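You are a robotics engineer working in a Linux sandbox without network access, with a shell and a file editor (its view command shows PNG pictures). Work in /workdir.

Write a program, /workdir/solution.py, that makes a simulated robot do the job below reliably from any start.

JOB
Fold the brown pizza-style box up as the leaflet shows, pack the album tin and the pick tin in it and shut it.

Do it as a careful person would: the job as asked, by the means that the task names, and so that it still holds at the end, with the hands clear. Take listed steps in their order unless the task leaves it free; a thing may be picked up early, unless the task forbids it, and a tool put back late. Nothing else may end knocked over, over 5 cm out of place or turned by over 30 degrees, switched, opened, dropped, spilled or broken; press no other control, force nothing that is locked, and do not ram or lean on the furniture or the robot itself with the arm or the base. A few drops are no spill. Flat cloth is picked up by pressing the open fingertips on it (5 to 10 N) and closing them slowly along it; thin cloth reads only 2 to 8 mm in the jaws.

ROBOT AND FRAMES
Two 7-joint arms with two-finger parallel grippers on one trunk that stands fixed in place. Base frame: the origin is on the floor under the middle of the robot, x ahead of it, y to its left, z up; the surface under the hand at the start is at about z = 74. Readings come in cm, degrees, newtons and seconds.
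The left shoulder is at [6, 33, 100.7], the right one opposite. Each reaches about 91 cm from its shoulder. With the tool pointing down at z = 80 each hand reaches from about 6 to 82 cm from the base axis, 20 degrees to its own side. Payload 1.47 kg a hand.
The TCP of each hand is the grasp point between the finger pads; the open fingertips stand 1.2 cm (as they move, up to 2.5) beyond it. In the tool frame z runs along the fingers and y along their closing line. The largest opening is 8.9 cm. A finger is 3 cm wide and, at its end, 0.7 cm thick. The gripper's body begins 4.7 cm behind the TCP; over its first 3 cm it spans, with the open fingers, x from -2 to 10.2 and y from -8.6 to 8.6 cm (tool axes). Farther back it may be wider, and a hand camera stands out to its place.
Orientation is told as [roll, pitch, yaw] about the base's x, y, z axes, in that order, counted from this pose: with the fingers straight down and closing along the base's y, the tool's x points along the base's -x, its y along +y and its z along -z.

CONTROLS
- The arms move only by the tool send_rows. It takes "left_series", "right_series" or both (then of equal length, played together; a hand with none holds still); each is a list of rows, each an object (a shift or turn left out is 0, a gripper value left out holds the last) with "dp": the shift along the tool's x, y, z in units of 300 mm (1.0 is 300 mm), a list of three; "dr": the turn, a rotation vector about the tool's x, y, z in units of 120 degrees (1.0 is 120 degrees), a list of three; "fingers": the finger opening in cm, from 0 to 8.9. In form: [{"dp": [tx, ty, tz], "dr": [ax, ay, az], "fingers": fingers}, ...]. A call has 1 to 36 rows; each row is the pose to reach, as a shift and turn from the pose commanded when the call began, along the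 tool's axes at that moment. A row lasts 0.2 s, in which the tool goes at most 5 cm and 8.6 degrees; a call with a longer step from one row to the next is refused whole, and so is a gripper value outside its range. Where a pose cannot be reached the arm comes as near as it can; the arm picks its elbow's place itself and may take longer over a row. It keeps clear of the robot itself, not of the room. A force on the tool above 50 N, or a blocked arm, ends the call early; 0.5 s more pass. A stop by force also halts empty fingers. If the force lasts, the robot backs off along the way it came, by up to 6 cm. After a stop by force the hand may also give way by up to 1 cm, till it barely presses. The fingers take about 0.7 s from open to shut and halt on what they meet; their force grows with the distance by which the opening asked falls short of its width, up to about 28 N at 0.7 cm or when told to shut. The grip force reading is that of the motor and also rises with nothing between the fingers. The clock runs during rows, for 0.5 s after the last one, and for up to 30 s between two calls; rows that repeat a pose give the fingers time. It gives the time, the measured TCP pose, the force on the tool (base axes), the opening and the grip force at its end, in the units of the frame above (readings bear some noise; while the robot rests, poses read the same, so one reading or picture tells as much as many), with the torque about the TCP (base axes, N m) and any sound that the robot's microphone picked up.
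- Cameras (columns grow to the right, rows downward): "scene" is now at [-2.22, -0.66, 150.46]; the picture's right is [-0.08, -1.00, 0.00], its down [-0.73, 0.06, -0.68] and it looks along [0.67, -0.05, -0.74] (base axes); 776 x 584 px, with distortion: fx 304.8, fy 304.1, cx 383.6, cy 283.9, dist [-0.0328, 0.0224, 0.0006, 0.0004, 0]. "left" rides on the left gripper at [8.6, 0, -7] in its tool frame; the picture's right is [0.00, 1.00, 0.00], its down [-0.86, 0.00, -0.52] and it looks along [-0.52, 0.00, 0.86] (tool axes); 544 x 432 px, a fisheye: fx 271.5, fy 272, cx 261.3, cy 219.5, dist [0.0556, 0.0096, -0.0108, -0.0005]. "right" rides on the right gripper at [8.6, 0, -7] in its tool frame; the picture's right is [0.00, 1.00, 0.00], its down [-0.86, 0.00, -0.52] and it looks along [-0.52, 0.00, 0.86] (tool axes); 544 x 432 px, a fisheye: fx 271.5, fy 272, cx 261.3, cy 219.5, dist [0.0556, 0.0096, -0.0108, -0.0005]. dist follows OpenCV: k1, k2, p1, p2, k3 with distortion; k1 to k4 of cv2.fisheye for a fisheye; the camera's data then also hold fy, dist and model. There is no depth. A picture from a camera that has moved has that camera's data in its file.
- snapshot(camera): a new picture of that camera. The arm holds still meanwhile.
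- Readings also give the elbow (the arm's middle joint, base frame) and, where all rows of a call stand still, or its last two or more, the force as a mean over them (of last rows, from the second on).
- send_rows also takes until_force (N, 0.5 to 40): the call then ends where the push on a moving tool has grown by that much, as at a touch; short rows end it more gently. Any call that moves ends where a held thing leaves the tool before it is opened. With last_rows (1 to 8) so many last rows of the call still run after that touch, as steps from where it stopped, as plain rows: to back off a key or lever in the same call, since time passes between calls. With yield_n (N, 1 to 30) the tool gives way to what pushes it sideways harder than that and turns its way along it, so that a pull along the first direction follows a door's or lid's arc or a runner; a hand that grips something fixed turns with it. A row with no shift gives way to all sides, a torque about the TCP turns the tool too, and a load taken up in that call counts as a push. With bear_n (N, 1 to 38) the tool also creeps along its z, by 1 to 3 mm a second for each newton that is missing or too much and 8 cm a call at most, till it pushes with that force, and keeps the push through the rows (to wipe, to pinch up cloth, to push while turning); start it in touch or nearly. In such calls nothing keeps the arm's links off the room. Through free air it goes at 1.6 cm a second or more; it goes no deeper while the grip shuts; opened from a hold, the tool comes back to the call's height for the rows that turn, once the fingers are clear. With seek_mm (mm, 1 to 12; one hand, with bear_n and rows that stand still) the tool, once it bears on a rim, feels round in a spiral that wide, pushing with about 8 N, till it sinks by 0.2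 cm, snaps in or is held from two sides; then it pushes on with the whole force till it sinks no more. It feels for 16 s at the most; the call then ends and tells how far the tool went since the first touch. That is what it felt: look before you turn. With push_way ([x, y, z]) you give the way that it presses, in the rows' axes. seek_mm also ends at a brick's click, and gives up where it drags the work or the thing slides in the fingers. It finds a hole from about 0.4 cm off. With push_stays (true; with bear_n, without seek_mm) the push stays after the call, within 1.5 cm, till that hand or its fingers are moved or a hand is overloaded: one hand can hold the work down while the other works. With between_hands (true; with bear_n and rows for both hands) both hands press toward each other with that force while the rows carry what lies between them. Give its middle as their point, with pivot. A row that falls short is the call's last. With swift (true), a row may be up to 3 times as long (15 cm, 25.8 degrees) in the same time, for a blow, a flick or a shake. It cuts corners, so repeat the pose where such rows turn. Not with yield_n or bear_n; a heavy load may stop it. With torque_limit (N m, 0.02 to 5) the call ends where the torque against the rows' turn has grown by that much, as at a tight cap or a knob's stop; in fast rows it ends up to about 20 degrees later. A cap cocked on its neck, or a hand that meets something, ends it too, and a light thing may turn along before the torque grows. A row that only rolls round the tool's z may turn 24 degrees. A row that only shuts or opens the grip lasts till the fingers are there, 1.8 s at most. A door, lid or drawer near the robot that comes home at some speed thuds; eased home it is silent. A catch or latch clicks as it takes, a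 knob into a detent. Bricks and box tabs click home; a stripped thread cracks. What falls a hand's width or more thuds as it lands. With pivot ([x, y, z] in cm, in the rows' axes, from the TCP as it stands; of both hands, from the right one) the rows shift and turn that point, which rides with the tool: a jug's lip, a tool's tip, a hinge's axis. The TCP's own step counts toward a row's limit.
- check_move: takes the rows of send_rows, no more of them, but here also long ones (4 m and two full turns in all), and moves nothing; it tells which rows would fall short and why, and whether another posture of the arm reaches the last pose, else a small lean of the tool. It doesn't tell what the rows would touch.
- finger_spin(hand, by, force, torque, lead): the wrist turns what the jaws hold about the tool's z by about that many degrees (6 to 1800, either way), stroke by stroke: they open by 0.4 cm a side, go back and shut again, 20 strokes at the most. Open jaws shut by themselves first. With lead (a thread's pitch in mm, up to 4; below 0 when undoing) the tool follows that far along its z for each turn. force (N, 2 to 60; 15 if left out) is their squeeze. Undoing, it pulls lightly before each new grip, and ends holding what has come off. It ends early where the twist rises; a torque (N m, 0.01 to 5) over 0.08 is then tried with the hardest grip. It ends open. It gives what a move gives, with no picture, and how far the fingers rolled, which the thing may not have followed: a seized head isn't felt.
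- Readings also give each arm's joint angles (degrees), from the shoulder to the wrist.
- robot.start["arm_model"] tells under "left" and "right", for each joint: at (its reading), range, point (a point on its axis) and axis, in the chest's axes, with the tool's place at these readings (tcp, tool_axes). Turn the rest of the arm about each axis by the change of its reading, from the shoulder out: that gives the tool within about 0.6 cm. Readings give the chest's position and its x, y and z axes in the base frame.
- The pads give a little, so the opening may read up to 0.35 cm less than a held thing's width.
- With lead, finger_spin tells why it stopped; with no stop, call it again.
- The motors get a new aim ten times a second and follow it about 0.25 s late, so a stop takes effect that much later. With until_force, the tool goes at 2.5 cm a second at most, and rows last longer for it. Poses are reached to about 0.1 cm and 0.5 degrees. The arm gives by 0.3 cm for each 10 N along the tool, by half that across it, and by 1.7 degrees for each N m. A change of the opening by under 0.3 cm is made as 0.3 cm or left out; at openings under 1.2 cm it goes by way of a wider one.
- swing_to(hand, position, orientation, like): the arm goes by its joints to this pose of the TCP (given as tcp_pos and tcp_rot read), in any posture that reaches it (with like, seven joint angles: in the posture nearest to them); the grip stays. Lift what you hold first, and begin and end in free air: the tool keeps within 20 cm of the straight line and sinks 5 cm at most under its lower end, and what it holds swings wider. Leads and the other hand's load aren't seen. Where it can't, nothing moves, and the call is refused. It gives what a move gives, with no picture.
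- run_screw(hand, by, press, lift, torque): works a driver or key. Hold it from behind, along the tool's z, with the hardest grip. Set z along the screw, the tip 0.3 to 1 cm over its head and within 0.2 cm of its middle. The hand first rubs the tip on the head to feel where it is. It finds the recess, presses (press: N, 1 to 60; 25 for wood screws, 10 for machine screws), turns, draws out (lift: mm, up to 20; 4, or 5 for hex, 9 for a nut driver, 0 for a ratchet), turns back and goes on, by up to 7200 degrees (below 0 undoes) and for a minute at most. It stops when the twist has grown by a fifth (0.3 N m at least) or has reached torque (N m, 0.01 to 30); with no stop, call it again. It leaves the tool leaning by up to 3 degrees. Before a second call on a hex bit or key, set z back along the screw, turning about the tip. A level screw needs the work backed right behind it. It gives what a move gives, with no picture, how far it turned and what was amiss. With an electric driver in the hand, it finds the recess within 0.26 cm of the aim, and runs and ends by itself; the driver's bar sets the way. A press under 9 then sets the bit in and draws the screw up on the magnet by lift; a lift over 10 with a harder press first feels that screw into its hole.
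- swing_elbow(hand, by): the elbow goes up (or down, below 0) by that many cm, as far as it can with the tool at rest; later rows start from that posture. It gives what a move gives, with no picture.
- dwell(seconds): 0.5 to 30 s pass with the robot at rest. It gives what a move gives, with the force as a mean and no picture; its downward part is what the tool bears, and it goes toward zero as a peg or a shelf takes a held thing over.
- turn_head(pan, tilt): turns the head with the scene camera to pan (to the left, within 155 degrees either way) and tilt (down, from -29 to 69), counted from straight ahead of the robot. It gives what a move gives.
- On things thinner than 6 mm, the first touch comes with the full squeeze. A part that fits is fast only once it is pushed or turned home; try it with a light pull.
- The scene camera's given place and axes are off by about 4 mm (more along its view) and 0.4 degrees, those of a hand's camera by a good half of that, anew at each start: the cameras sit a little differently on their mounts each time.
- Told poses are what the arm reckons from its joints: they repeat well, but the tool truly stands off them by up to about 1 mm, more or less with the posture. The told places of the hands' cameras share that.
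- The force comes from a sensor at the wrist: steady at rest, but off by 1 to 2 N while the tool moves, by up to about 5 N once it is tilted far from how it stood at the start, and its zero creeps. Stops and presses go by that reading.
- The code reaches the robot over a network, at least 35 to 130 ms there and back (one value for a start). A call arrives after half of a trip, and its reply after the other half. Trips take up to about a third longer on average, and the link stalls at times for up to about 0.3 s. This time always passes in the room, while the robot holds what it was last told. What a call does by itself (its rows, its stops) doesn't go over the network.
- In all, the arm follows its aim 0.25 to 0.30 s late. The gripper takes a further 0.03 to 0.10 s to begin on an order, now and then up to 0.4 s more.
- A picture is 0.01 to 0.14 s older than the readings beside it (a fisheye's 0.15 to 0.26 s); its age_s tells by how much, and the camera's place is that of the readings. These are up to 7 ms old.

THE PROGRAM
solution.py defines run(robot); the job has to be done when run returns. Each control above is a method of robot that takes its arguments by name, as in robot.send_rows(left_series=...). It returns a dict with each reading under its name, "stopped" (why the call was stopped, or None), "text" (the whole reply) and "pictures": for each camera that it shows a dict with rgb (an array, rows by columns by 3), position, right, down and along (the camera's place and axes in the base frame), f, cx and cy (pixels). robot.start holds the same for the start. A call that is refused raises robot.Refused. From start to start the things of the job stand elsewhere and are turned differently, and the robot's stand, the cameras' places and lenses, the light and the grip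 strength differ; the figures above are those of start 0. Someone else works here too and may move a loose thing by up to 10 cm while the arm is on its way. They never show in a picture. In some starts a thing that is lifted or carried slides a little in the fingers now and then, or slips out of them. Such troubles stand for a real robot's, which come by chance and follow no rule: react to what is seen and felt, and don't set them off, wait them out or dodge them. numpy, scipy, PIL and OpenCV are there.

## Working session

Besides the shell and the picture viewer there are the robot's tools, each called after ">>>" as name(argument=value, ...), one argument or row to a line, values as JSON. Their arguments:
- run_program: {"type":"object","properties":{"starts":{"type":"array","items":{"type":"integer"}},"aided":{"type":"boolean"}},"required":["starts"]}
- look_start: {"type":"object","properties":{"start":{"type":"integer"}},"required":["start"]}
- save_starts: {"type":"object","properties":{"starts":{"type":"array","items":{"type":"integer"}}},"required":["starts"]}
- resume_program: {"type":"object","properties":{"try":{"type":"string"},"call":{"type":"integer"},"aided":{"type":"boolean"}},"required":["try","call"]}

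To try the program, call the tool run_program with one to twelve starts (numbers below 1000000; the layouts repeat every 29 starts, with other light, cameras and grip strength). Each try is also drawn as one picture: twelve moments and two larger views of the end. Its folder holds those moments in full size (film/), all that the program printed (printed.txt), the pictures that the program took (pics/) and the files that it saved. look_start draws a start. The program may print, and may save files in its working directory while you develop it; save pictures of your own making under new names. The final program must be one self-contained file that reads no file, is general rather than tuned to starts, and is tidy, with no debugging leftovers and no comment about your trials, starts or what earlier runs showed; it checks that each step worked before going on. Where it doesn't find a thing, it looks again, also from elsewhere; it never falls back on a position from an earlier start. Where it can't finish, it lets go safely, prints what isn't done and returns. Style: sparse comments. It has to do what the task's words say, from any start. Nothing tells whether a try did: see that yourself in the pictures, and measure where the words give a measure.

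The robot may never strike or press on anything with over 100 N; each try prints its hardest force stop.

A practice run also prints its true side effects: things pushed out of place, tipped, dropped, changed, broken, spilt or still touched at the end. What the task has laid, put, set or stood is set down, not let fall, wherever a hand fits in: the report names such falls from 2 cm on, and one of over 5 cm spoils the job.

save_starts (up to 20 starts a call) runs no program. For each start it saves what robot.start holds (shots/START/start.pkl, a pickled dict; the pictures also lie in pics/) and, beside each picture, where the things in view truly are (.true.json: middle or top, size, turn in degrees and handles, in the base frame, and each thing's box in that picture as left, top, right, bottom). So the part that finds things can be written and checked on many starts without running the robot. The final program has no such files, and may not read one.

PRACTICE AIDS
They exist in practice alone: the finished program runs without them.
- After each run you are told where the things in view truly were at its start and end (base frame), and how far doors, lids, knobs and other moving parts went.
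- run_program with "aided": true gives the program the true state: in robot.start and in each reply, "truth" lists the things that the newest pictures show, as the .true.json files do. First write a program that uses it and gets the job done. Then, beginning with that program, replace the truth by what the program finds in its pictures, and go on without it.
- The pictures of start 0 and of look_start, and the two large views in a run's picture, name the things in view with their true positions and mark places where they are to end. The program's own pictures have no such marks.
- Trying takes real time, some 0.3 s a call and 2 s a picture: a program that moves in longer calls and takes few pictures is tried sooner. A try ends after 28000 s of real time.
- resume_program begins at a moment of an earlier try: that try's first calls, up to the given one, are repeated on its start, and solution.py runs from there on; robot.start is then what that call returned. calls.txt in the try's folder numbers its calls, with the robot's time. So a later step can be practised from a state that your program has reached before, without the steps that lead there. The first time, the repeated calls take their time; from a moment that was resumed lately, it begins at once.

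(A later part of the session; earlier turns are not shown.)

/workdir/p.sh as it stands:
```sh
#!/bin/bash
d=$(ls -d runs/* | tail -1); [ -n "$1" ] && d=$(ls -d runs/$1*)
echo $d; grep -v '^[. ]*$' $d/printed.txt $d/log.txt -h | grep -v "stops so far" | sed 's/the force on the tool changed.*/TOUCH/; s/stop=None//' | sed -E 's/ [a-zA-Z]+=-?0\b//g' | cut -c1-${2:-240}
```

```bash
mkdir -p /workdir/f && cd /workdir && cat > f/a_geo.py <<'E'
"""Folds the flat pizza-style box at the table's edge, packs the two tins and shuts the lid."""
import cv2
import numpy as np
from scipy.spatial.transform import Rotation

X, Y, Z = np.eye(3)
DOWN = np.diag([-1.0, 1.0, -1.0])
TABLE = 74.0
HANDS = ("left", "right")
SIDE = {"left": 1, "right": -1}
TIP = np.array([0, 0, 2.45])
HALF_FINGER = 1.47


class Trouble(Exception):
    pass


def unit(v):
    return np.asarray(v, float) / np.linalg.norm(v)


def wrap(degrees, period=360):
    return (degrees + period / 2) % period - period / 2


def polar(r, degrees):
    return r * np.array([np.cos(np.radians(degrees)), np.sin(np.radians(degrees))])


def flat(heading):
    return np.append(polar(1, heading), 0)


def bearing(v):
    return np.degrees(np.arctan2(v[1], v[0]))


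def turn(axis, degrees):
    return cv2.Rodrigues(unit(axis) * np.radians(degrees))[0]


def rotvec(R):
    return Rotation.from_matrix(R).as_rotvec(degrees=True)


def upright(heading, lean=0.0, towards=0.0):
    """Fingers down and camera towards heading, then the fingers swung by lean to point along towards."""
    return turn(flat(towards - 90), lean) @ turn(Z, heading + 180) @ DOWN


def reach(gap):
    """How far the fingertips stand beyond the TCP."""
    return np.interp(gap, [0, 1.2, 2, 3.5, 5, 7, 8.9], [2.43, 2.54, 2.53, 2.45, 2.28, 1.85, 1.22])


class Pose:
    def __init__(self, p, R, gap=None):
        self.p, self.R, self.gap = np.array(p, float), np.array(R, float), gap

    def shifted(self, d):
        return Pose(self.p + d, self.R, self.gap)

    def opened(self, gap):
        return Pose(self.p, self.R, gap)


def at(point, R, local=TIP, gap=0.0):
    """The pose that puts a point of the tool at a point of the room."""
    return Pose(point - R @ np.array(local, float), R, gap)


def between(a, b, step, angle):
    w = rotvec(a.R.T @ b.R)
    n = int(max(np.linalg.norm(b.p - a.p) / step, np.linalg.norm(w) / angle) * 0.999) + 1
    gap = a.gap if b.gap is None else b.gap
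    return [Pose(a.p + (b.p - a.p) * k / n, a.R @ cv2.Rodrigues(np.radians(w) * k / n)[0], gap)
            for k in range(1, n + 1)]


def glide(points, step):
    """Evenly spaced rows along a polyline of any dimension."""
    points = np.array(points, float)
    s = np.r_[0, np.cumsum(np.abs(np.diff(points, axis=0)).max(axis=1) / step)]
    return np.stack([np.interp(np.linspace(0, s[-1], int(s[-1]) + 2)[1:], s, c) for c in points.T], 1)


class Frame:
    """A place on the table. For the box, u runs across it and v towards its front wall."""

    def __init__(self, x, y, yaw):
        self.o, self.yaw, self.R = np.array([x, y, TABLE]), wrap(yaw), turn(Z, yaw)
        self.u, self.v = self.R[:, 0], self.R[:, 1]

    def __call__(self, u, v, z=0.0):
        return self.o + self.R @ [u, v, z]

    def towards(self, other, k, spin):
        return Frame(*(self.o + (other.o - self.o) * k)[:2], self.yaw + spin * k)

    def carried(self, pose, other):
        Q = other.R @ self.R.T
        return Pose(other.o + Q @ (pose.p - self.o), Q @ pose.R, pose.gap)

E
cat > f/b_rig.py <<'E'

class Rig:
    """Moves the arms along poses given in the base frame."""

    def __init__(self, robot):
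        self.robot, self.now, self.sounds = robot, robot.start, ""
        self.aim = {h: self.pose(h) for h in HANDS}

    def pose(self, hand):
        R = Rotation.from_euler("xyz", self.now[hand + "_tcp_rot"], degrees=True).as_matrix() @ DOWN
        return Pose(self.now[hand + "_tcp_pos"], R, self.width(hand))

    def width(self, hand):
        return self.now[hand + "_width"]

    def force(self, hand):
        return np.array(self.now[hand + "_wrist_force"])

    def miss(self, hand):
        return np.linalg.norm(self.pose(hand).p - self.aim[hand].p)

    def resync(self, hand):
        self.aim[hand] = self.pose(hand).opened(self.aim[hand].gap)

    def note(self, reply):
        self.now = reply
        self.sounds += str(reply.get("heard") or "")

    def rows(self, hand, poses):
        a = self.aim[hand]
        rows, gap = [], a.gap
        for q in poses:
            rows.append({"dp": (a.R.T @ (q.p - a.p) / 30).tolist(), "dr": (rotvec(a.R.T @ q.R) / 120).tolist()})
            if q.gap is not None and q.gap != gap:
                gap = q.gap
                rows[-1]["fingers"] = float(np.clip(gap, 0, 8.9))
        return rows

    def play(self, tracks, **options):
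        """Runs the tracks together; returns why they were stopped and how many rows were done, or None."""
        n = max(len(t) for t in tracks.values())
        tracks = {h: t + t[-1:] * (n - len(t)) for h, t in tracks.items()}
        for i in range(0, n, 36):
            part = {h: t[i:i + 36] for h, t in tracks.items()}
            self.note(self.robot.send_rows(**{h + "_series": self.rows(h, t) for h, t in part.items()}, **options))
            stop = self.now["stopped"]
            for h, t in part.items():
                gap = self.aim[h].gap if t[-1].gap is None else t[-1].gap
                self.aim[h] = (self.pose(h) if stop else t[-1]).opened(gap)
            if stop:
                return stop

    def track(self, hand, poses, step=4.8, angle=8.4):
        out = [self.aim[hand]]
        for q in poses:
            out += between(out[-1], q, step, angle)
        return out[1:]

    def attempt(self, hand, *poses, step=4.8, angle=8.4, **options):
        return self.play({hand: self.track(hand, poses, step, angle)}, **options)

    def move(self, hand, *poses, step=4.8, angle=8.4):
        """Goes through the poses; card that springs out of the jaws doesn't end the move."""
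        path = self.track(hand, poses, step, angle)
        for _ in range(len(path) + 3):
            stop = self.play({hand: path[:36]})
            if stop and "left the tool" not in stop:
                raise Trouble(f"the {hand} hand was stopped: {stop}")
            if stop:
                here = self.aim[hand]
                k = int(np.argmin([np.linalg.norm(q.p - here.p) for q in path[:36]]))
                self.aim[hand] = here.opened(None)
                path = between(here, path[k], step, angle) + path[k + 1:]
            else:
                path = path[36:]
            if not path:
                return

    def grip(self, hand, gap):
        self.play({hand: [self.aim[hand].opened(gap)]})

    def wait(self, seconds):
        self.note(self.robot.dwell(seconds=seconds))

    def travel(self, height=13, **goals):
        """Takes the hands to their goals over the top of the box."""
        tracks = {}
        for h, q in goals.items():
            a = self.aim[h]
            way = [p.shifted(Z * max(0, TABLE + height - p.p[2])) for p in (a, q)] + [q]
            if np.linalg.norm(rotvec(a.R.T @ q.R)) > 120:
                way.insert(1, Pose((way[0].p + way[1].p) / 2, upright(0)))
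            tracks[h] = self.track(h, way)
        stop = self.play(tracks)
        if stop:
            raise Trouble(f"a hand was stopped on its way: {stop}")
        for h, q in goals.items():
            if self.miss(h) > 0.2:
                self.resync(h)
                self.move(h, q)
            if self.miss(h) > 0.8:
                raise Trouble(f"the {h} hand can't get to its place")

    def rise(self, *hands, height=13):
        for h in hands:
            self.resync(h)
        self.play({h: self.track(h, [self.aim[h].shifted(Z * max(0.1, TABLE + height - self.aim[h].p[2]))])
                   for h in hands})
        for h in hands:
            self.resync(h)

    def press(self, hand, force, **options):
        q = self.aim[hand]
        self.play({hand: [q] * 5}, bear_n=force, push_way=(q.R.T @ -Z).tolist(), **options)
        self.resync(hand)

    def settle(self, hand, q):
        """Brings the arm to a pose of heading 0 with its elbow up and its wrist unwound."""
        inward = -SIDE[hand] * bearing(q.p - [6, 33 * SIDE[hand], 0])
        like = [inward, 15, 0, 105, 0, 60, inward]
        rpy = Rotation.from_matrix(q.R @ DOWN).as_euler("xyz", degrees=True)
        try:
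            self.note(self.robot.swing_to(hand=hand, position=q.p.tolist(), orientation=rpy.tolist(), like=like))
        except self.robot.Refused:
            return False
        self.resync(hand)
        return True

    def wound(self, hand):
        return abs(self.now[hand + "_joint angles"][2]) > 40

E
cat > f/d_job.py <<'E'

def arc(crease, out, R, r, angle):
    """The shut fingers bearing on the underside of a panel that is folded by angle, r from its crease."""
    along, normal = (out * np.cos(a) + Z * np.sin(a) for a in np.radians([angle, angle - 90]))
    across = R[:, 0] * np.sign(R[2, 0] or 1)
    level = 180 - np.degrees(np.arccos(-R[2, 2]))
    shift = np.interp(angle, [level - 35, level + 10], [-1, 1]) * (across @ along)
    return at(crease + Z * 0.15 + along * (r + HALF_FINGER * shift)
              + normal * (0.15 + HALF_FINGER * abs(across @ normal)), R)


def behind_ear(box, su, sv, angle):
    c, s = polar(1, angle)
    off = 0.15 + HALF_FINGER * abs(c) + 1.2 * abs(s)
    return at(box(su * (9.25 - 4 * s + off * c), sv * (7.3 + 4 * c + off * s), 1.3), upright(wrap(box.yaw, 180)))


def jaws(box, a, b):
    """The pose that puts the outer fingertip at a and the inner one at b, both given as (v, z)."""
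    gap, tilt = np.linalg.norm(a - b), np.degrees(np.arctan2(b[1] - a[1], a[0] - b[0]))
    return at(box(0, *(a + b) / 2), upright(wrap(box.yaw, 180), tilt, box.yaw - 90), [0, 0, reach(gap)], gap)


def on_wall(wall, d):
    return np.array([7.7, 0.15]) + polar(d, wall) + polar(0.15, wall - 90)


def on_inner(roll, d):
    return np.array([7.7, 5.45]) + polar(0.7, 90 + roll / 2) + polar(d, 90 + roll) + polar(0.15, roll)


def on_lid(lid, d):
    return np.array([-7.6, 5.45]) + polar(d, 90 - lid) + polar(0.15, 180 - lid)


def on_flap(lid, flap, d):
    return np.array([-7.6, 5.45]) + polar(14.3, 90 - lid) + polar(d, 90 - lid - flap) + polar(0.15, 180 - lid - flap)


class Job:
    def __init__(self, robot):
        self.rig = Rig(robot)
        self.eyes = Eyes(self.rig)
        self.edge = self.row = None

    @property
    def box(self):
        return self.eyes.box

    @property
    def facing(self):
        """1 when the front wall points to the robot's left, -1 when it points to its right."""
        return 1 if abs(self.box.yaw) < 90 else -1

    def lookouts(self):
        x, y, _ = self.box(0, -5)
        return {h: Pose([min(x + 4, 60), y + 17 * SIDE[h], TABLE + 23], upright(0), 0.0) for h in HANDS}

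    def look(self):
        rig, poses = self.rig, self.lookouts()
        rig.rise(*HANDS, height=15)
        rig.travel(20, **poses)
        for h in HANDS:
            if rig.wound(h):
                rig.settle(h, poses[h])
        self.eyes.look()

    def hold(self, hand, u, v, force=15, lean=20):
        self.rig.travel(**{hand: at(self.box(u, v, 0.9), upright(0, lean, -90 * SIDE[hand]))})
        self.rig.press(hand, force, push_stays=True)

    def fold(self, hand, crease, out, R, r, peak, wait, clear=4):
        """Gets a finger under an overhanging panel and takes it round; the holding hand is placed in between."""
        rig, a = self.rig, arc(crease, out, R, r, 0)
        rig.travel(**{hand: a.shifted(out * clear + Z * 3)})
        rig.move(hand, a.shifted(out * clear - Z * 1.8), a.shifted(-Z * 1.8), step=2)
        self.sweep(hand, [arc(crease, out, R, r, t) for t in np.linspace(-10, peak, int(peak / 6))], wait)
        rig.move(hand, rig.aim[hand].shifted(out * 4 + Z * 4))

    def sweep(self, hand, path, wait):
        self.rig.move(hand, *path)
        self.rig.wait(wait)
        self.eyes.peek(hand)
        self.rig.move(hand, *path[:int(len(path) * 0.4):-2])

    def drag(self, goal):
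        rig, box = self.rig, self.box
        spin = wrap(goal.yaw - box.yaw)
        spots = sorted([box(0, 3, 0.6), box(0, -21, 0.6)], key=lambda p: -p[1])
        R = upright(wrap(box.yaw, 180))
        rig.travel(**{h: at(p, R, [0, 0, reach(8.9)], 8.9) for h, p in zip(HANDS, spots)})
        rig.play({h: [rig.aim[h]] * 4 for h in HANDS}, bear_n=10)
        for h in HANDS:
            rig.resync(h)
        n = int(max(np.linalg.norm(goal(0, v) - box(0, v)) for v in (3, -21))) + 1
        rig.play({h: [box.carried(rig.aim[h], box.towards(goal, k / n, spin)) for k in range(1, n + 1)]
                  for h in HANDS}, bear_n=10)
        self.eyes.expect(goal)

    def carry(self, goal):
        """Pinches the near side and swings the box to the goal, its lid passing over the table's edge."""
        rig, box, w = self.rig, self.box, self.facing
        spin = wrap(goal.yaw - box.yaw)
        if abs(spin) > 90:
            spin = wrap(spin + 180) - 180 * w
        hand, other = HANDS[::w] if abs(spin) > 90 else HANDS
        rig.move(other, Pose([48, 48 * SIDE[other], TABLE + 23], upright(0)))
        R = upright(wrap(box.yaw, 180) + 90 * SIDE[hand])
        rig.travel(**{hand: at(box(-w * 9.3, -4, 2.2), R, gap=4.0)})
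        rig.grip(hand, 0.0)
        start = rig.aim[hand].shifted(Z * 0.5)
        n = int(max(abs(spin) / 6, np.linalg.norm(goal.o - box.o))) + 3
        path = [box.carried(start, box.towards(goal, k, spin)).shifted(X * abs(spin) / 70 * np.sin(np.pi * k))
                for k in np.linspace(0, 1, n)]
        rig.move(hand, *path, path[-1].shifted(-Z * 0.5))
        rig.grip(hand, 3.5)
        rig.rise(hand)
        rig.move(hand, Pose([45, 15 * SIDE[hand], TABLE + 20], upright(0)))
        self.eyes.expect(goal)

    def bring(self, goal, slack=0.8):
        for _ in range(5):
            off = [self.box(0, v) - goal(0, v) for v in (15, -25)]
            if all(abs(d[0]) < slack + 0.6 and abs(d[1]) < 2.5 for d in off):
                return
            (self.carry if self.eyes.fold["side", -self.facing] > 60 else self.drag)(goal)
            self.look()
        raise Trouble("the box won't stay where it is put")

    def station(self, facing):
        if facing == 1:
            return Frame(self.edge + 10, self.row + 6, 0)
        return Frame(self.edge + 7, self.row, 177)

    def fold_side(self):
        box, w = self.box, self.facing
        self.rig.travel(left=Pose([self.edge - 3, box.o[1] + 6, TABLE + 14], upright(0, 40, 0)))
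        self.hold("right", 2 * w, -4 * w, lean=25)
        self.fold("left", box(-9.2 * w, 2.5 * w), -w * box.u, upright(0, 40, 0), 4.2, 151, 4)
        self.look()

    def fold_ears(self, sv, peak):
        hand, holder = HANDS[::-sv]
        self.hold(holder, 0, -3.5 * sv, lean=25)
        for su in (1, -1):
            path = [behind_ear(self.box, su, sv, t) for t in np.linspace(-20, peak, 22)]
            self.rig.travel(**{hand: path[0]})
            self.sweep(hand, path, 4)
            self.rig.rise(hand)
        self.look()

    def raise_front(self):
        R = upright(-100, 40, 80)
        self.rig.travel(right=at(self.box(8.3, 24, 12), R))
        self.hold("left", -0.5, 10, force=18)
        self.fold("right", self.box(8.3, 13.2), self.box.v, R, 4.3, 120, 2)
        self.look()
        self.rig.travel(right=at(self.box(8.3, 24, 12), R))
        self.hold("left", -1, -4, lean=15)
        self.fold("right", self.box(8.3, 7.7), self.box.v, R, 4.0, 90, 2, clear=7.5)
        self.rig.move("right", self.rig.aim["right"].shifted(self.box.v * 5 + Z * 2))
        self.look()

    def roll_front(self):
        rig, box = self.rig, self.box
        steps = [np.r_[a, a + polar(gap, 125)] for a, gap in
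                 ((np.array([14.5, 1.8]), 8.8), (np.array([10.8, 1.8]), 8.8), (on_wall(65, 4), 8.8),
                  (on_wall(88, 4.2), 8.8), (on_wall(88, 4.2), 5.8))]
        steps += [np.r_[on_wall(90, a), on_inner(roll, b)] for roll, a, b in
                  ((70, 3.8, 3.5), (90, 3.4, 3.5), (110, 3, 3.8), (125, 2.6, 4.1), (135, 2.2, 4.3),
                   (145, 1.6, 4.5), (155, 1.2, 4.6))]
        first = jaws(box, steps[0][:2], steps[0][2:])
        rig.travel(right=first.shifted(box.v * 3))
        self.hold("left", -1, -4, lean=15)
        rig.move("right", first)
        for a, b in zip(steps, steps[1:]):
            rig.move("right", *[jaws(box, p[:2], p[2:]) for p in glide([a, b], 0.4)])
            self.eyes.peek("right", "left")
        rig.grip("right", 0.0)
        rig.sounds = ""
        for tilt in (-2, 12, -2, 12, -2, 12, -2, 10, -2, 0):
            R = upright(wrap(box.yaw, 180), tilt, box.yaw - 90)
            rig.move("right", at(box(0, 7.85 - rig.width("right") / 2, 1.3), R), angle=4)
            self.eyes.peek("right", "left")
        rig.grip("right", 3.0)
        self.look()

    def fold_wing(self):
        box, w = self.box, self.facing
        hand, holder = HANDS[::w]
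        R = upright(0, 40, 0)
        self.rig.travel(**{holder: at(box(2 * w, -30, 18), upright(0)),
                           hand: at(box(-15 * w, -15, 12), R)})
        self.hold(holder, 2 * w, -22)
        self.fold(hand, box(-8.7 * w, -19.5), -w * box.u, R, 3.2, 165, 4)
        self.look()

    def fold_flap(self):
        R = upright(-100, 40, 80)
        self.rig.travel(right=at(self.box(-6, -37, 12), R))
        self.hold("left", 0, -19)
        self.fold("right", self.box(-6, -27.2), -self.box.v, R, 3.4, 95, 0.5)
        self.look()

    def raise_back(self):
        rig, box, R = self.rig, self.box, upright(-100, 40, 80)
        crease, out = box(-6.3, -7.6), -box.v
        a = arc(crease, out, R, 17.5, 0)
        rig.travel(left=at(box(0, 7.35, 2.5), upright(box.yaw), gap=4.0), right=a.shifted(out * 7 + Z * 3))
        rig.grip("left", 0.0)
        rig.move("right", a.shifted(out * 7 - Z * 2.5), a.shifted(-Z * 2.5), step=2)
        rig.move("right", *[arc(crease, out, R, 17.5, t) for t in range(-4, 102, 5)])
        rig.wait(2)
        self.eyes.peek("right", "left")
        rig.move("right", *[arc(crease, out, R, 17.5, t) for t in range(95, 30, -5)])
        rig.move("right", rig.aim["right"].shifted(out * 8))
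        rig.move("right", Pose([45, -35, TABLE + 22], R))
        goal = Frame(max(self.edge + 12, 50), 0, 0)
        there = box.carried(rig.aim["left"], goal)
        rig.move("left", rig.aim["left"].shifted(Z * 0.5), there.shifted(Z * 0.5), there, step=1.5)
        rig.grip("left", 3.5)
        self.eyes.expect(goal)
        self.look()

    def pull(self, hand, tin, height):
        """Draws a far tin nearer under a leaning fingertip."""
        rig, shoulder = self.rig, np.array([6, 33 * SIDE[hand], TABLE])
        goal = np.array([69.5, SIDE[hand] * max(13, SIDE[hand] * tin.o[1]), TABLE])

        def over(p, z):
            heading = bearing(p - shoulder)
            lean = np.interp(np.linalg.norm(p - shoulder), [66, 84], [10, 38])
            return at(p + Z * z, upright(heading, lean, heading), [-HALF_FINGER, 0, 2.5], 2.0)

        rig.travel(20, **{hand: over(tin.o, height + 0.5)})
        rig.press(hand, 4)
        q = rig.aim[hand]
        z = (q.p + q.R @ [-HALF_FINGER, 0, 2.5])[2] - TABLE
        rig.attempt(hand, *[over(p, z) for p in glide([tin.o, goal], 1.0)], bear_n=4, push_way=(q.R.T @ -Z).tolist())
        rig.rise(hand)

    def pack(self, name):
        rig, (_, width, height), (u, v) = self.rig, TINS[name], PLACES[name]
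        tin = self.eyes.tin(name)
        hand = "left" if tin.o[1] > -4 else "right"
        if np.linalg.norm(tin.o - [6, 33 * SIDE[hand], TABLE]) > 69:
            self.pull(hand, tin, height)
            tin = self.eyes.tin(name, hand)
        heading = wrap(tin.yaw, 180)
        rig.travel(20, **{hand: at(tin.o + Z * 0.3, upright(heading), [0, 0, reach(width)], 8.5)})
        rig.grip(hand, 0.0)
        other = HANDS[hand == "left"]
        rig.move(other, Pose([48, 40 * SIDE[other], TABLE + 25], upright(0)))
        q = at(self.box(u, v, 0.9), upright(self.box.yaw + 90 * np.sign(heading)), [0, 0, reach(width)])
        gate = Pose(self.box(16, 0, 9.5), q.R)
        rig.move(hand, rig.aim[hand].shifted(Z * 7), gate, q.shifted(Z * 6.3), q, step=3)
        rig.attempt(hand, q.shifted(-Z * 0.6), step=0.3, until_force=3)
        rig.grip(hand, width + 1)
        self.look()

    def shut(self):
        rig, box = self.rig, self.box
        R = upright(box.yaw - 90, 40, box.yaw + 90)
        crease, hinge, out = box(-1.5, -7.6), box(-1.5, -7.6, 5.3), -box.v
        a = arc(crease, out, R, 17.5, 25)
        rig.travel(23, right=a.shifted(out * 7))
        rig.travel(left=at(box(0, 7.35, 6.1), upright(box.yaw + 90, 55, box.yaw - 90), [HALF_FINGER, 0, 2.45]))
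        rig.press("left", 8, push_stays=True)
        rig.move("right", a, *[arc(crease, out, R, 17.5, t) for t in range(30, 91, 10)], step=2)
        rig.move("right", *[arc(hinge, out, R, 12.2 - t / 24, 90 + t) for t in range(8, 59, 10)], step=1)
        self.eyes.peek("right", "left")

        def cage(lid, flap, tilt=None):
            a = on_flap(lid, flap, 2.3)
            if tilt is not None:
                return jaws(box, a, a + polar(4, 180 - tilt))
            c, s = polar(2.3, flap)
            return jaws(box, a, on_lid(lid, 14.3 + c - np.sqrt(16 - s * s)))

        def home(lid, tilt):
            b = on_lid(lid, 10.8)
            return jaws(box, b - polar(4, 180 - tilt), b)

        rig.resync("left")
        off, q = rig.aim["left"], cage(58, 50, 22)
        rig.move("left", off.shifted(Z + box.v), off.shifted(2 * Z + 7 * box.v), step=1.5)
        rig.move("left", q.shifted(9 * box.v + 4 * Z), q.shifted(4 * Z))
        rig.move("left", q, cage(61, 62, 22), step=0.8)
        self.eyes.peek("left", "right")
        stop = at(box(0, -7.8, 2.5), upright(box.yaw - 90), [-HALF_FINGER, 0, 2.45])
        rig.move("right", rig.aim["right"].shifted(out * 10), stop.shifted(out * 2))
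        rig.move("right", stop, step=0.7)
        self.eyes.peek("left", "right")
        for q in [cage(*k) for k in ((62, 65), (63, 80), (65, 93), (68, 102), (72, 103), (76, 101))] + \
                 [home(*k) for k in ((79, 19), (82, 13), (85, 6), (88, 0), (89.5, -3))]:
            rig.move("left", q, step=0.4, angle=4)
            self.eyes.peek("left", "right")
        rig.wait(3)
        rig.move("left", rig.aim["left"].shifted(Z * 2), step=0.4)
        rig.move("right", stop.shifted(out * 3), step=0.7)
        self.look()

    def survey(self):
        rig = self.rig
        for h in HANDS:
            rig.settle(h, Pose([50, 28 * SIDE[h], TABLE + 26], upright(0)))
        self.edge, corner = self.eyes.survey()
        self.row = np.clip(corner - 25, -17, -11)

    def sides(self):
        for _ in range(2):
            self.bring(self.station(self.facing))
            self.fold_side()
            if self.eyes.fold["side", self.facing] < 60 or self.facing == 1:
                self.bring(self.station(-self.facing))

    def steps(self):
        return [self.survey, self.sides,
                lambda: self.fold_ears(1, 148), lambda: self.fold_ears(-1, 160),
                lambda: self.bring(self.station(-1), 0.2), self.raise_front, self.roll_front, self.fold_wing,
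                lambda: self.bring(Frame(self.edge + 7, 10, -6)), self.fold_wing, self.fold_flap, self.raise_back,
                lambda: self.pack("album tin"), lambda: self.pack("pick tin"), self.shut]

TINS = {"album tin": (9.4, 5.4, 1.8), "pick tin": (6.0, 4.4, 1.6)}
PLACES = {"album tin": (-3.4, -0.8), "pick tin": (4.0, -1.5)}
E
cat > f/c_truth.py <<'E'

import pickle, collections
np.set_printoptions(precision=2, suppress=True, linewidth=200)
_log = open('log.txt', 'w')
def print(*a):
    _log.write(' '.join(str(x) for x in a) + '\n'); _log.flush()
NAMES = {'right side': ('side', -1), 'left side': ('side', 1), 'right lid wing': ('wing', -1), 'left lid wing': ('wing', 1),
         'right front ear': ('ear', -1, 1), 'left front ear': ('ear', 1, 1), 'right back ear': ('ear', -1, -1), 'left back ear': ('ear', 1, -1),
         'front wall': 'front', 'wall top': 'top', 'inner wall': 'inner', 'back wall': 'back', 'lid': 'lid', 'lid flap': 'flap'}
SHORT = {v: k if ' ' not in k else ''.join(w[0] for w in k.split()) for k, v in NAMES.items()}
def read_truth(T, box, fold, tins):
    if isinstance(T, dict): T = T['things']
    T = {t['name'].replace('brown pizza-style box', '').strip(): t for t in T or []}
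    for n, t in T.items():
        if n in NAMES: fold[NAMES[n]] = t['now']
        if n in ('album tin', 'pick tin'): tins[n] = (t['centre'], t['yaw'], t['tilt'])
    if '' in T:
        c, yaw = T['']['centre'], T['']['yaw'] + 180
        for n in ('back wall', 'lid', 'front wall', 'inner wall', 'lid flap'):
            if n in T:
                yaw = bearing(np.array(T[n]['axis']) * (1 if n in ('front wall', 'inner wall') else -1)); break
        box = Frame(c[0], c[1], yaw); box.z = c[2]
    return box
def show(box, fold):
    return f"{box.o[0]:.2f} {box.o[1]:.2f} {box.yaw:.1f} " + ' '.join(f'{SHORT[k]}={v:.0f}' for k, v in sorted(fold.items(), key=lambda kv: SHORT[kv[0]]) if abs(v) > 1.5)
class Eyes:
    PEEK = True
    def __init__(self, rig):
        self.rig, self.fold, self.tins, self.box, self.n = rig, collections.defaultdict(float), {}, None, 0
    def snap(self, cam):
        r = self.rig.robot.snapshot(camera=cam)
        self.box = read_truth(r.get('truth'), self.box, self.fold, self.tins)
        p = dict(r['pictures'][cam]); p['png'] = cv2.imencode('.png', p.pop('rgb'))[1]
        return p
    def look(self, cams=HANDS):
        guess = self.box
        pics = {c: self.snap(c) for c in cams}
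        self.n += 1
        pickle.dump(dict(pics=pics, box=(*self.box.o[:2], self.box.yaw), fold=dict(self.fold), tins=dict(self.tins), clock=self.rig.now['clock'], gap={h: self.rig.width(h) for h in HANDS}), open(f'look{self.n:02d}.pkl', 'wb'))
        print(f"[{self.rig.now['clock']:.0f}] LOOK{self.n}", show(self.box, self.fold))
    def peek(self, hand, cam=None):
        if not self.PEEK: return
        r = self.rig.now; fold = {}
        box = read_truth(self.rig.robot.snapshot(camera=cam or hand).get('truth'), self.box, fold, {})
        print(f"   [{r['clock']:.0f}] {hand[0]} F{r[hand + '_wrist_force']} w{r[hand + '_width']} j3,4={r[hand + '_joint angles'][2]:.0f},{r[hand + '_joint angles'][3]:.0f} {r.get('heard') or ''}|", show(box, {k: v for k, v in fold.items() if abs(v - self.fold[k]) > 1.5}))
    def expect(self, box):
        self.box = box
    def tin(self, name, cam='scene'):
        self.look((cam,))
        return Frame(*self.tins[name][0][:2], self.tins[name][1])
    def survey(self):
        self.look(('scene',) + HANDS)
        im = self.rig.robot.start['pictures']['scene']
        return EDGE
E
cat > f/z_dev.py <<'E'

FIRST, LAST = 0, 99
EDGE = (39.5, 18.5)
def run(robot):
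    job = Job(robot)
    if FIRST:
        job.edge, job.row = EDGE[0], np.clip(EDGE[1] - 25, -17, -11)
        job.eyes.look(('scene',) + HANDS)
    for i, step in enumerate(job.steps()):
        if FIRST <= i <= LAST:
            print(f"[{job.rig.now['clock']:.0f}] STEP {i} {step.__name__}")
            step()
E
cat > mk.sh <<'E'
#!/bin/bash
# mk.sh eyesfile FIRST LAST
cd /workdir
cat f/a_geo.py f/b_rig.py f/${1:-c_truth}.py f/d_job.py f/z_dev.py | sed "s/^FIRST, LAST = .*/FIRST, LAST = ${2:-0}, ${3:-99}/" > solution.py
python3 -m py_compile solution.py
E
chmod +x mk.sh; ./mk.sh; python3 -c "
exec(open('/workdir/f/a_geo.py').read())
print(upright(0).round(2)); print(upright(-100,40,80).round(2))
exec(open('/workdir/src/motion.py').read()); exec(open('/workdir/src/common.py').read())
print(upright(0).round(2)); print(upright(-100,40,80).round(2))"
```

```text
[[ 1. -0.  0.]
 [-0. -1.  0.]
 [ 0.  0. -1.]]
[[-0.13 -0.98  0.11]
 [-0.75  0.17  0.63]
 [-0.64  0.   -0.77]]
[[ 1.  0.  0.]
 [ 0. -1.  0.]
 [ 0.  0. -1.]]
[[-0.13 -0.98  0.11]
 [-0.75  0.17  0.63]
 [-0.64 -0.   -0.77]]
```

>>> run_program(
  starts=[0],
  aided=true,
)

```text
start 0: the program crashed; ended at 93 s after 51 calls; force stops 1, the hardest at 50 N; side effects: mailer is still touched; mailer left side is still touched; picture: runs/041_start0/film.png
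truly, at the start (base frame, cm): brown pizza-style box middle [61.2, -7.5, 74.1], turned -179.0 degrees; album tin middle [82.6, 0.3, 74.9], turned -102.0 degrees; brown pizza-style box inside top [61.2, -7.6, 74.3], turned -179.0 degrees; pick tin middle [81.2, -20.4, 74.8], turned 120.0 degrees; brown pizza-style box right lid wing middle [50.7, -28.1, 74.1], turned to 0.0 degrees (shut 90.0, open 0.0); brown pizza-style box right back ear middle [49.5, -17.9, 74.1], turned to 0.0 degrees (shut 90.0, open 0.0); brown pizza-style box right front ear middle [49.2, 2.6, 74.1], turned to -0.0 degrees (shut 90.0, open 0.0); brown pizza-style box lid middle [61.4, -27.6, 74.1], turned to 0.0 degrees (shut 90.0, open 0.0); brown pizza-style box inner wall middle [61.0, 8.8, 74.1], turned to -0.0 degrees (shut 90.0, open 0.0); brown pizza-style box wall top middle [61.0, 5.8, 74.1], turned to -0.0 degrees (shut 90.0, open 0.0); brown pizza-style box lid flap middle [61.5, -36.9, 74.1], turned to 0.0 degrees (shut 90.0, open 0.0); brown pizza-style box front wall middle [61.0, 2.9, 74.1], turned to -0.0 degrees (shut 90.0, open 0.0); brown pizza-style box back wall middle [61.3, -17.8, 74.1], turned to -0.0 degrees (shut 90.0, open 0.0); brown pizza-style box right side middle [49.3, -7.6, 74.1], turned to -0.0 degrees (shut 90.0, open 0.0); brown pizza-style box left lid wing middle [72.1, -27.8, 74.1], turned to 0.0 degrees (shut 90.0, open 0.0); brown pizza-style box left front ear middle [72.8, 2.9, 74.1], turned to -0.0 degrees (shut 90.0, open 0.0)
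truly, at the end (base frame, cm): brown pizza-style box middle [47.4, -10.9, 74.1], turned -4.0 degrees; album tin middle [82.6, 0.3, 74.9], turned -102.0 degrees; brown pizza-style box inside top [47.5, -10.7, 74.3], turned -4.0 degrees; pick tin middle [81.2, -20.4, 74.8], turned 120.0 degrees; brown pizza-style box left side middle [40.2, -10.3, 76.0], turned to 134.9 degrees (shut 90.0, open 0.0); brown pizza-style box front wall middle [46.6, -21.2, 74.2], turned to 0.1 degrees (shut 90.0, open 0.0); brown pizza-style box left back ear middle [40.9, -0.1, 76.1], turned to -1.7 degrees (shut 90.0, open 0.0); brown pizza-style box wall top middle [46.4, -24.2, 74.2], turned to -0.0 degrees (shut 90.0, open 0.0); brown pizza-style box right side middle [57.0, -11.6, 76.8], turned to 80.3 degrees (shut 90.0, open 0.0); brown pizza-style box right front ear middle [56.3, -21.9, 76.8], turned to -0.8 degrees (shut 90.0, open 0.0); brown pizza-style box left front ear middle [39.3, -20.5, 76.1], turned to -1.7 degrees (shut 90.0, open 0.0); brown pizza-style box inner wall middle [46.2, -27.1, 74.2], turned to 0.0 degrees (shut 90.0, open 0.0); brown pizza-style box back wall middle [48.2, -0.6, 74.1], turned to 0.0 degrees (shut 90.0, open 0.0); brown pizza-style box right back ear middle [57.8, -1.4, 76.8], turned to -0.8 degrees (shut 90.0, open 0.0); brown pizza-style box left lid wing middle [38.3, 10.3, 74.2], turned to 0.3 degrees (shut 90.0, open 0.0); brown pizza-style box lid middle [49.0, 9.2, 74.1], turned to -0.0 degrees (shut 90.0, open 0.0)
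truly, parts that move: brown pizza-style box right lid wing turns from 90 (shut) to 0 (open) degrees: 0 at the start, 0 to 0.3 on the way, 0.3 at the end; brown pizza-style box right back ear turns from 90 (shut) to 0 (open) degrees: 0 at the start, -10.6 to 0.1 on the way, -0.8 at the end; brown pizza-style box right front ear turns from 90 (shut) to 0 (open) degrees: -0 at the start, -10.7 to 0.2 on the way, -0.8 at the end; brown pizza-style box lid turns from 90 (shut) to 0 (open) degrees: 0 at the start, -0.2 to 0.1 on the way, -0 at the end; brown pizza-style box inner wall turns from 90 (shut) to 0 (open) degrees: -0 at the start, -0 to -0 on the way, 0 at the end; brown pizza-style box wall top turns from 90 (shut) to 0 (open) degrees: -0 at the start, -0 to -0 on the way, -0 at the end; brown pizza-style box lid flap turns from 90 (shut) to 0 (open) degrees: 0 at the start, 0 to 0.5 on the way, 0.5 at the end; brown pizza-style box front wall turns from 90 (shut) to 0 (open) degrees: -0 at the start, -0 to 0.5 on the way, 0.1 at the end
Traceback (most recent call last):
  File "solution.py", line 626, in run
    step()
    ~~~~^^
  File "solution.py", line 602, in sides
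    self.fold_side()
    ~~~~~~~~~~~~~~^^
  File "solution.py", line 428, in fold_side
    self.fold("left", box(-9.2 * w, 2.5 * w), -w * box.u, upright(0, 40, 0), 4.2, 151, 4)
    ~~~~~~~~~^^^^^^^^^^^^^^^^^^^^^^^^^^^^^^^^^^^^^^^^^^^^^^^^^^^^^^^^^^^^^^^^^^^^^^^^^^^^
  File "solution.py", line 366, in fold
    self.sweep(hand, [arc(crease, out, R, r, t) for t in np.linspace(-10, peak, int(peak / 6))], wait)
    ~~~~~~~~~~^^^^^^^^^^^^^^^^^^^^^^^^^^^^^^^^^^^^^^^^^^^^^^^^^^^^^^^^^^^^^^^^^^^^^^^^^^^^^^^^^^^^^^^^
  File "solution.py", line 370, in sweep
    self.rig.move(hand, *path)
    ~~~~~~~~~~~~~^^^^^^^^^^^^^
  File "solution.py", line 172, in move
    raise Trouble(f"the {hand} hand was stopped: {stop}")
<run_path>.Trouble: the left hand was stopped: stopped in row 25 (right hand): the force on the tool passed its limit at 50 N (the readings are from after the stop); the commanded pose is now the measured one
```

```bash
cd /workdir && ./p.sh "" 170
```

```text
runs/041_start0
Traceback (most recent call last):
  File "solution.py", line 626, in run
    step()
    ~~~~^^
  File "solution.py", line 602, in sides
    self.fold_side()
    ~~~~~~~~~~~~~~^^
  File "solution.py", line 428, in fold_side
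    self.fold("left", box(-9.2 * w, 2.5 * w), -w * box.u, upright(0, 40, 0), 4.2, 151, 4)
    ~~~~~~~~~^^^^^^^^^^^^^^^^^^^^^^^^^^^^^^^^^^^^^^^^^^^^^^^^^^^^^^^^^^^^^^^^^^^^^^^^^^^^
  File "solution.py", line 366, in fold
    self.sweep(hand, [arc(crease, out, R, r, t) for t in np.linspace(-10, peak, int(peak / 6))], wait)
    ~~~~~~~~~~^^^^^^^^^^^^^^^^^^^^^^^^^^^^^^^^^^^^^^^^^^^^^^^^^^^^^^^^^^^^^^^^^^^^^^^^^^^^^^^^^^^^^^^^
  File "solution.py", line 370, in sweep
    self.rig.move(hand, *path)
    ~~~~~~~~~~~~~^^^^^^^^^^^^^
  File "solution.py", line 172, in move
    raise Trouble(f"the {hand} hand was stopped: {stop}")
<run_path>.Trouble: the left hand was stopped: stopped in row 25 (right hand): the force on the tool passed its limit at 50 N (the readings are from after the stop); the 
[0] STEP 0 survey
[8] LOOK1 61.20 -7.50 0.6 
[8] STEP 1 sides
[20] LOOK2 51.90 -6.00 -1.1 
[29] LOOK3 50.20 -5.40 0.0 
   [49] l F[-5.0, 0.0, 1.6] w0.0 j3,4=18,129 | 51.00 -5.30 -1.1 rbe=-11 rfe=-11 rs=140
[55] LOOK4 50.80 -5.30 -1.1 rs=80
[78] LOOK5 46.50 -10.90 177.1 rs=81
```

View /workdir/runs/041_start0/film.png

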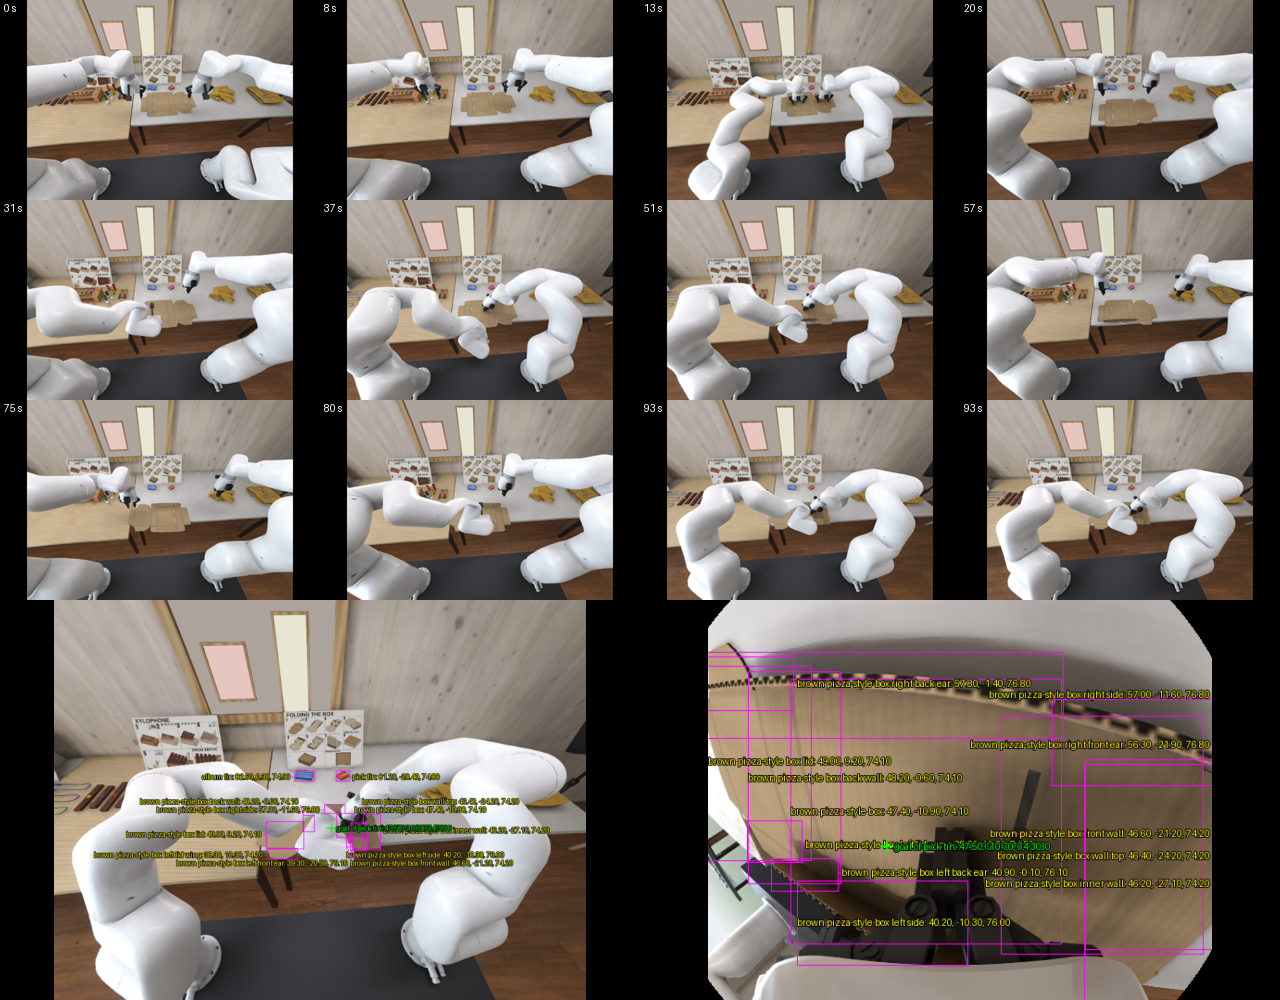

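```bash
cd /workdir && tail -12 runs/041_start0/calls.txt; ls runs/041_start0/film runs/041_start0
```

```text
40 74.7 s send_rows
41 75.5 s send_rows
42 77.6 s send_rows
43 77.7 s snapshot
44 77.8 s snapshot
45 79.8 s send_rows
46 81.7 s send_rows
47 83.3 s send_rows
48 85.1 s send_rows
49 85.8 s send_rows
50 87.4 s send_rows
51 93.2 s send_rows
runs/041_start0:
calls.txt
film
film.png
log.txt
look01.pkl
look02.pkl
look03.pkl
look04.pkl
look05.pkl
pics
printed.txt
solution.py

runs/041_start0/film:
00_0s.png
01_8s.png
02_13s.png
03_20s.png
04_31s.png
05_37s.png
06_51s.png
07_57s.png
08_75s.png
09_80s.png
10_93s.png
11_93s.png
```

```bash
cd /workdir && python3 -c "
from PIL import Image
a=Image.open('runs/041_start0/film/10_93s.png'); b=Image.open('runs/041_start0/film/06_51s.png'); print(a.size)
W=Image.new('RGB',(1500,640))
for i,im in enumerate((b,a)):
    w,h=im.size; W.paste(im.crop((int(w*.33),int(h*.38),int(w*.68),int(h*.78))).resize((750,640),Image.LANCZOS),(750*i,0))
W.save('v.png')"
```

```text
(640, 400)
```

View /workdir/v.png

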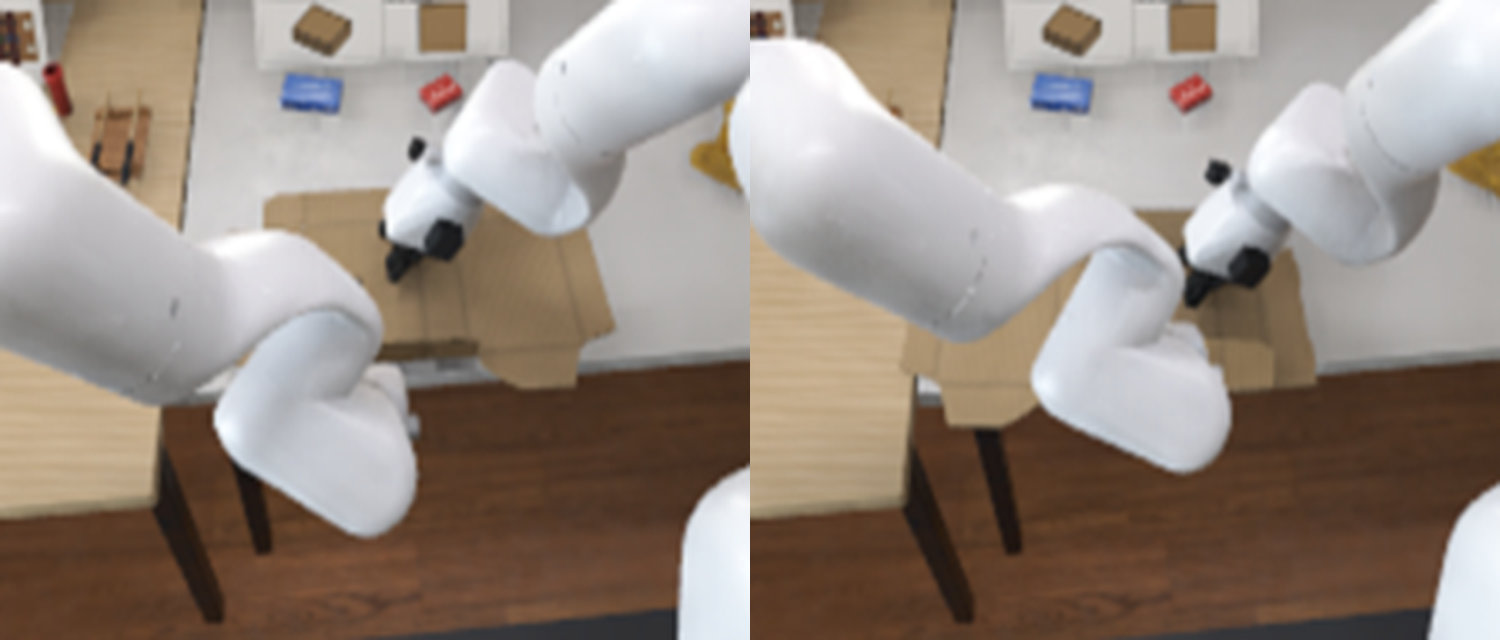

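```bash
cd /workdir && cat > f/z_x.py <<'E'

EDGE = (39.5, 18.5)
def run(robot):
    job = Job(robot); rig = job.rig
    job.eyes.look(('scene',) + HANDS)
    box, w = job.box, -1
    print(rig.now['text'][:900])
    A = lambda t: arc(box(-9.2 * w, 2.5 * w), -w * box.u, upright(0, 40, 0), 4.2, t)
    last = -10
    for t in (60, 100, 120, 130, 135, 140, 145, 150):
        stop = rig.attempt('left', *[A(x) for x in np.arange(last + 5, t + 1, 5)]); last = t
        job.eyes.peek('left', 'right'); print('     R', rig.force('right'), rig.now['right_tcp_pos'], rig.now['left_tcp_pos'], stop)
        if stop: break
E
cat f/a_geo.py f/b_rig.py f/c_truth.py f/d_job.py f/z_x.py > solution.py
```

```text
(no output)
```

>>> resume_program(
  try="041_start0",
  call=50,
  aided=true,
)

```text
start 0: the program ran to its end; ended at 99 s after 19 calls; force stops 0; side effects: mailer is still touched; mailer left side is still touched; picture: runs/042_start0/film.png
truly, at the start (base frame, cm): brown pizza-style box middle [61.2, -7.5, 74.1], turned -179.0 degrees; album tin middle [82.6, 0.3, 74.9], turned -102.0 degrees; brown pizza-style box inside top [61.2, -7.6, 74.3], turned -179.0 degrees; pick tin middle [81.2, -20.4, 74.8], turned 120.0 degrees; brown pizza-style box right lid wing middle [50.7, -28.1, 74.1], turned to 0.0 degrees (shut 90.0, open 0.0); brown pizza-style box right back ear middle [49.5, -17.9, 74.1], turned to 0.0 degrees (shut 90.0, open 0.0); brown pizza-style box right front ear middle [49.2, 2.6, 74.1], turned to -0.0 degrees (shut 90.0, open 0.0); brown pizza-style box lid middle [61.4, -27.6, 74.1], turned to 0.0 degrees (shut 90.0, open 0.0); brown pizza-style box inner wall middle [61.0, 8.8, 74.1], turned to -0.0 degrees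 (shut 90.0, open 0.0); brown pizza-style box wall top middle [61.0, 5.8, 74.1], turned to -0.0 degrees (shut 90.0, open 0.0); brown pizza-style box lid flap middle [61.5, -36.9, 74.1], turned to 0.0 degrees (shut 90.0, open 0.0); brown pizza-style box front wall middle [61.0, 2.9, 74.1], turned to -0.0 degrees (shut 90.0, open 0.0); brown pizza-style box back wall middle [61.3, -17.8, 74.1], turned to -0.0 degrees (shut 90.0, open 0.0); brown pizza-style box right side middle [49.3, -7.6, 74.1], turned to -0.0 degrees (shut 90.0, open 0.0); brown pizza-style box left lid wing middle [72.1, -27.8, 74.1], turned to 0.0 degrees (shut 90.0, open 0.0); brown pizza-style box left front ear middle [72.8, 2.9, 74.1], turned to -0.0 degrees (shut 90.0, open 0.0)
truly, at the end (base frame, cm): brown pizza-style box middle [47.2, -10.8, 74.1], turned -4.0 degrees; album tin middle [82.6, 0.3, 74.9], turned -102.0 degrees; brown pizza-style box inside top [47.2, -10.7, 74.3], turned -4.0 degrees; pick tin middle [81.2, -20.4, 74.8], turned 120.0 degrees; brown pizza-style box left side middle [40.1, -10.4, 75.9], turned to 140.0 degrees (shut 90.0, open 0.0); brown pizza-style box front wall middle [46.5, -21.2, 74.1], turned to 0.0 degrees (shut 90.0, open 0.0); brown pizza-style box left back ear middle [40.4, -0.2, 76.3], turned to -10.3 degrees (shut 90.0, open 0.0); brown pizza-style box wall top middle [46.3, -24.1, 74.2], turned to 0.0 degrees (shut 90.0, open 0.0); brown pizza-style box right side middle [56.7, -11.5, 76.8], turned to 80.5 degrees (shut 90.0, open 0.0); brown pizza-style box right front ear middle [56.1, -21.7, 76.8], turned to -0.8 degrees (shut 90.0, open 0.0); brown pizza-style box left front ear middle [39.1, -20.5, 76.3], turned to -10.4 degrees (shut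 90.0, open 0.0); brown pizza-style box inner wall middle [46.1, -27.1, 74.2], turned to 0.0 degrees (shut 90.0, open 0.0); brown pizza-style box back wall middle [47.8, -0.5, 74.1], turned to 0.0 degrees (shut 90.0, open 0.0); brown pizza-style box right back ear middle [57.4, -1.2, 76.8], turned to -0.8 degrees (shut 90.0, open 0.0); brown pizza-style box left lid wing middle [37.8, 10.3, 74.2], turned to 0.3 degrees (shut 90.0, open 0.0); brown pizza-style box lid middle [48.5, 9.2, 74.2], turned to -0.0 degrees (shut 90.0, open 0.0)
truly, parts that move: brown pizza-style box right lid wing turns from 90 (shut) to 0 (open) degrees: 0 at the start, 0 to 0.3 on the way, 0.3 at the end; brown pizza-style box right back ear turns from 90 (shut) to 0 (open) degrees: 0 at the start, -10.6 to 0.1 on the way, -0.8 at the end; brown pizza-style box right front ear turns from 90 (shut) to 0 (open) degrees: -0 at the start, -10.7 to 0.2 on the way, -0.8 at the end; brown pizza-style box lid turns from 90 (shut) to 0 (open) degrees: 0 at the start, -0.2 to 0.1 on the way, -0 at the end; brown pizza-style box inner wall turns from 90 (shut) to 0 (open) degrees: -0 at the start, -0 to -0 on the way, 0 at the end; brown pizza-style box wall top turns from 90 (shut) to 0 (open) degrees: -0 at the start, -0 to -0 on the way, 0 at the end; brown pizza-style box lid flap turns from 90 (shut) to 0 (open) degrees: 0 at the start, 0 to 0.5 on the way, 0.5 at the end; brown pizza-style box front wall turns from 90 (shut) to 0 (open) degrees: -0 at the start, -0 to 0.5 on the way, 0 at the end
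```

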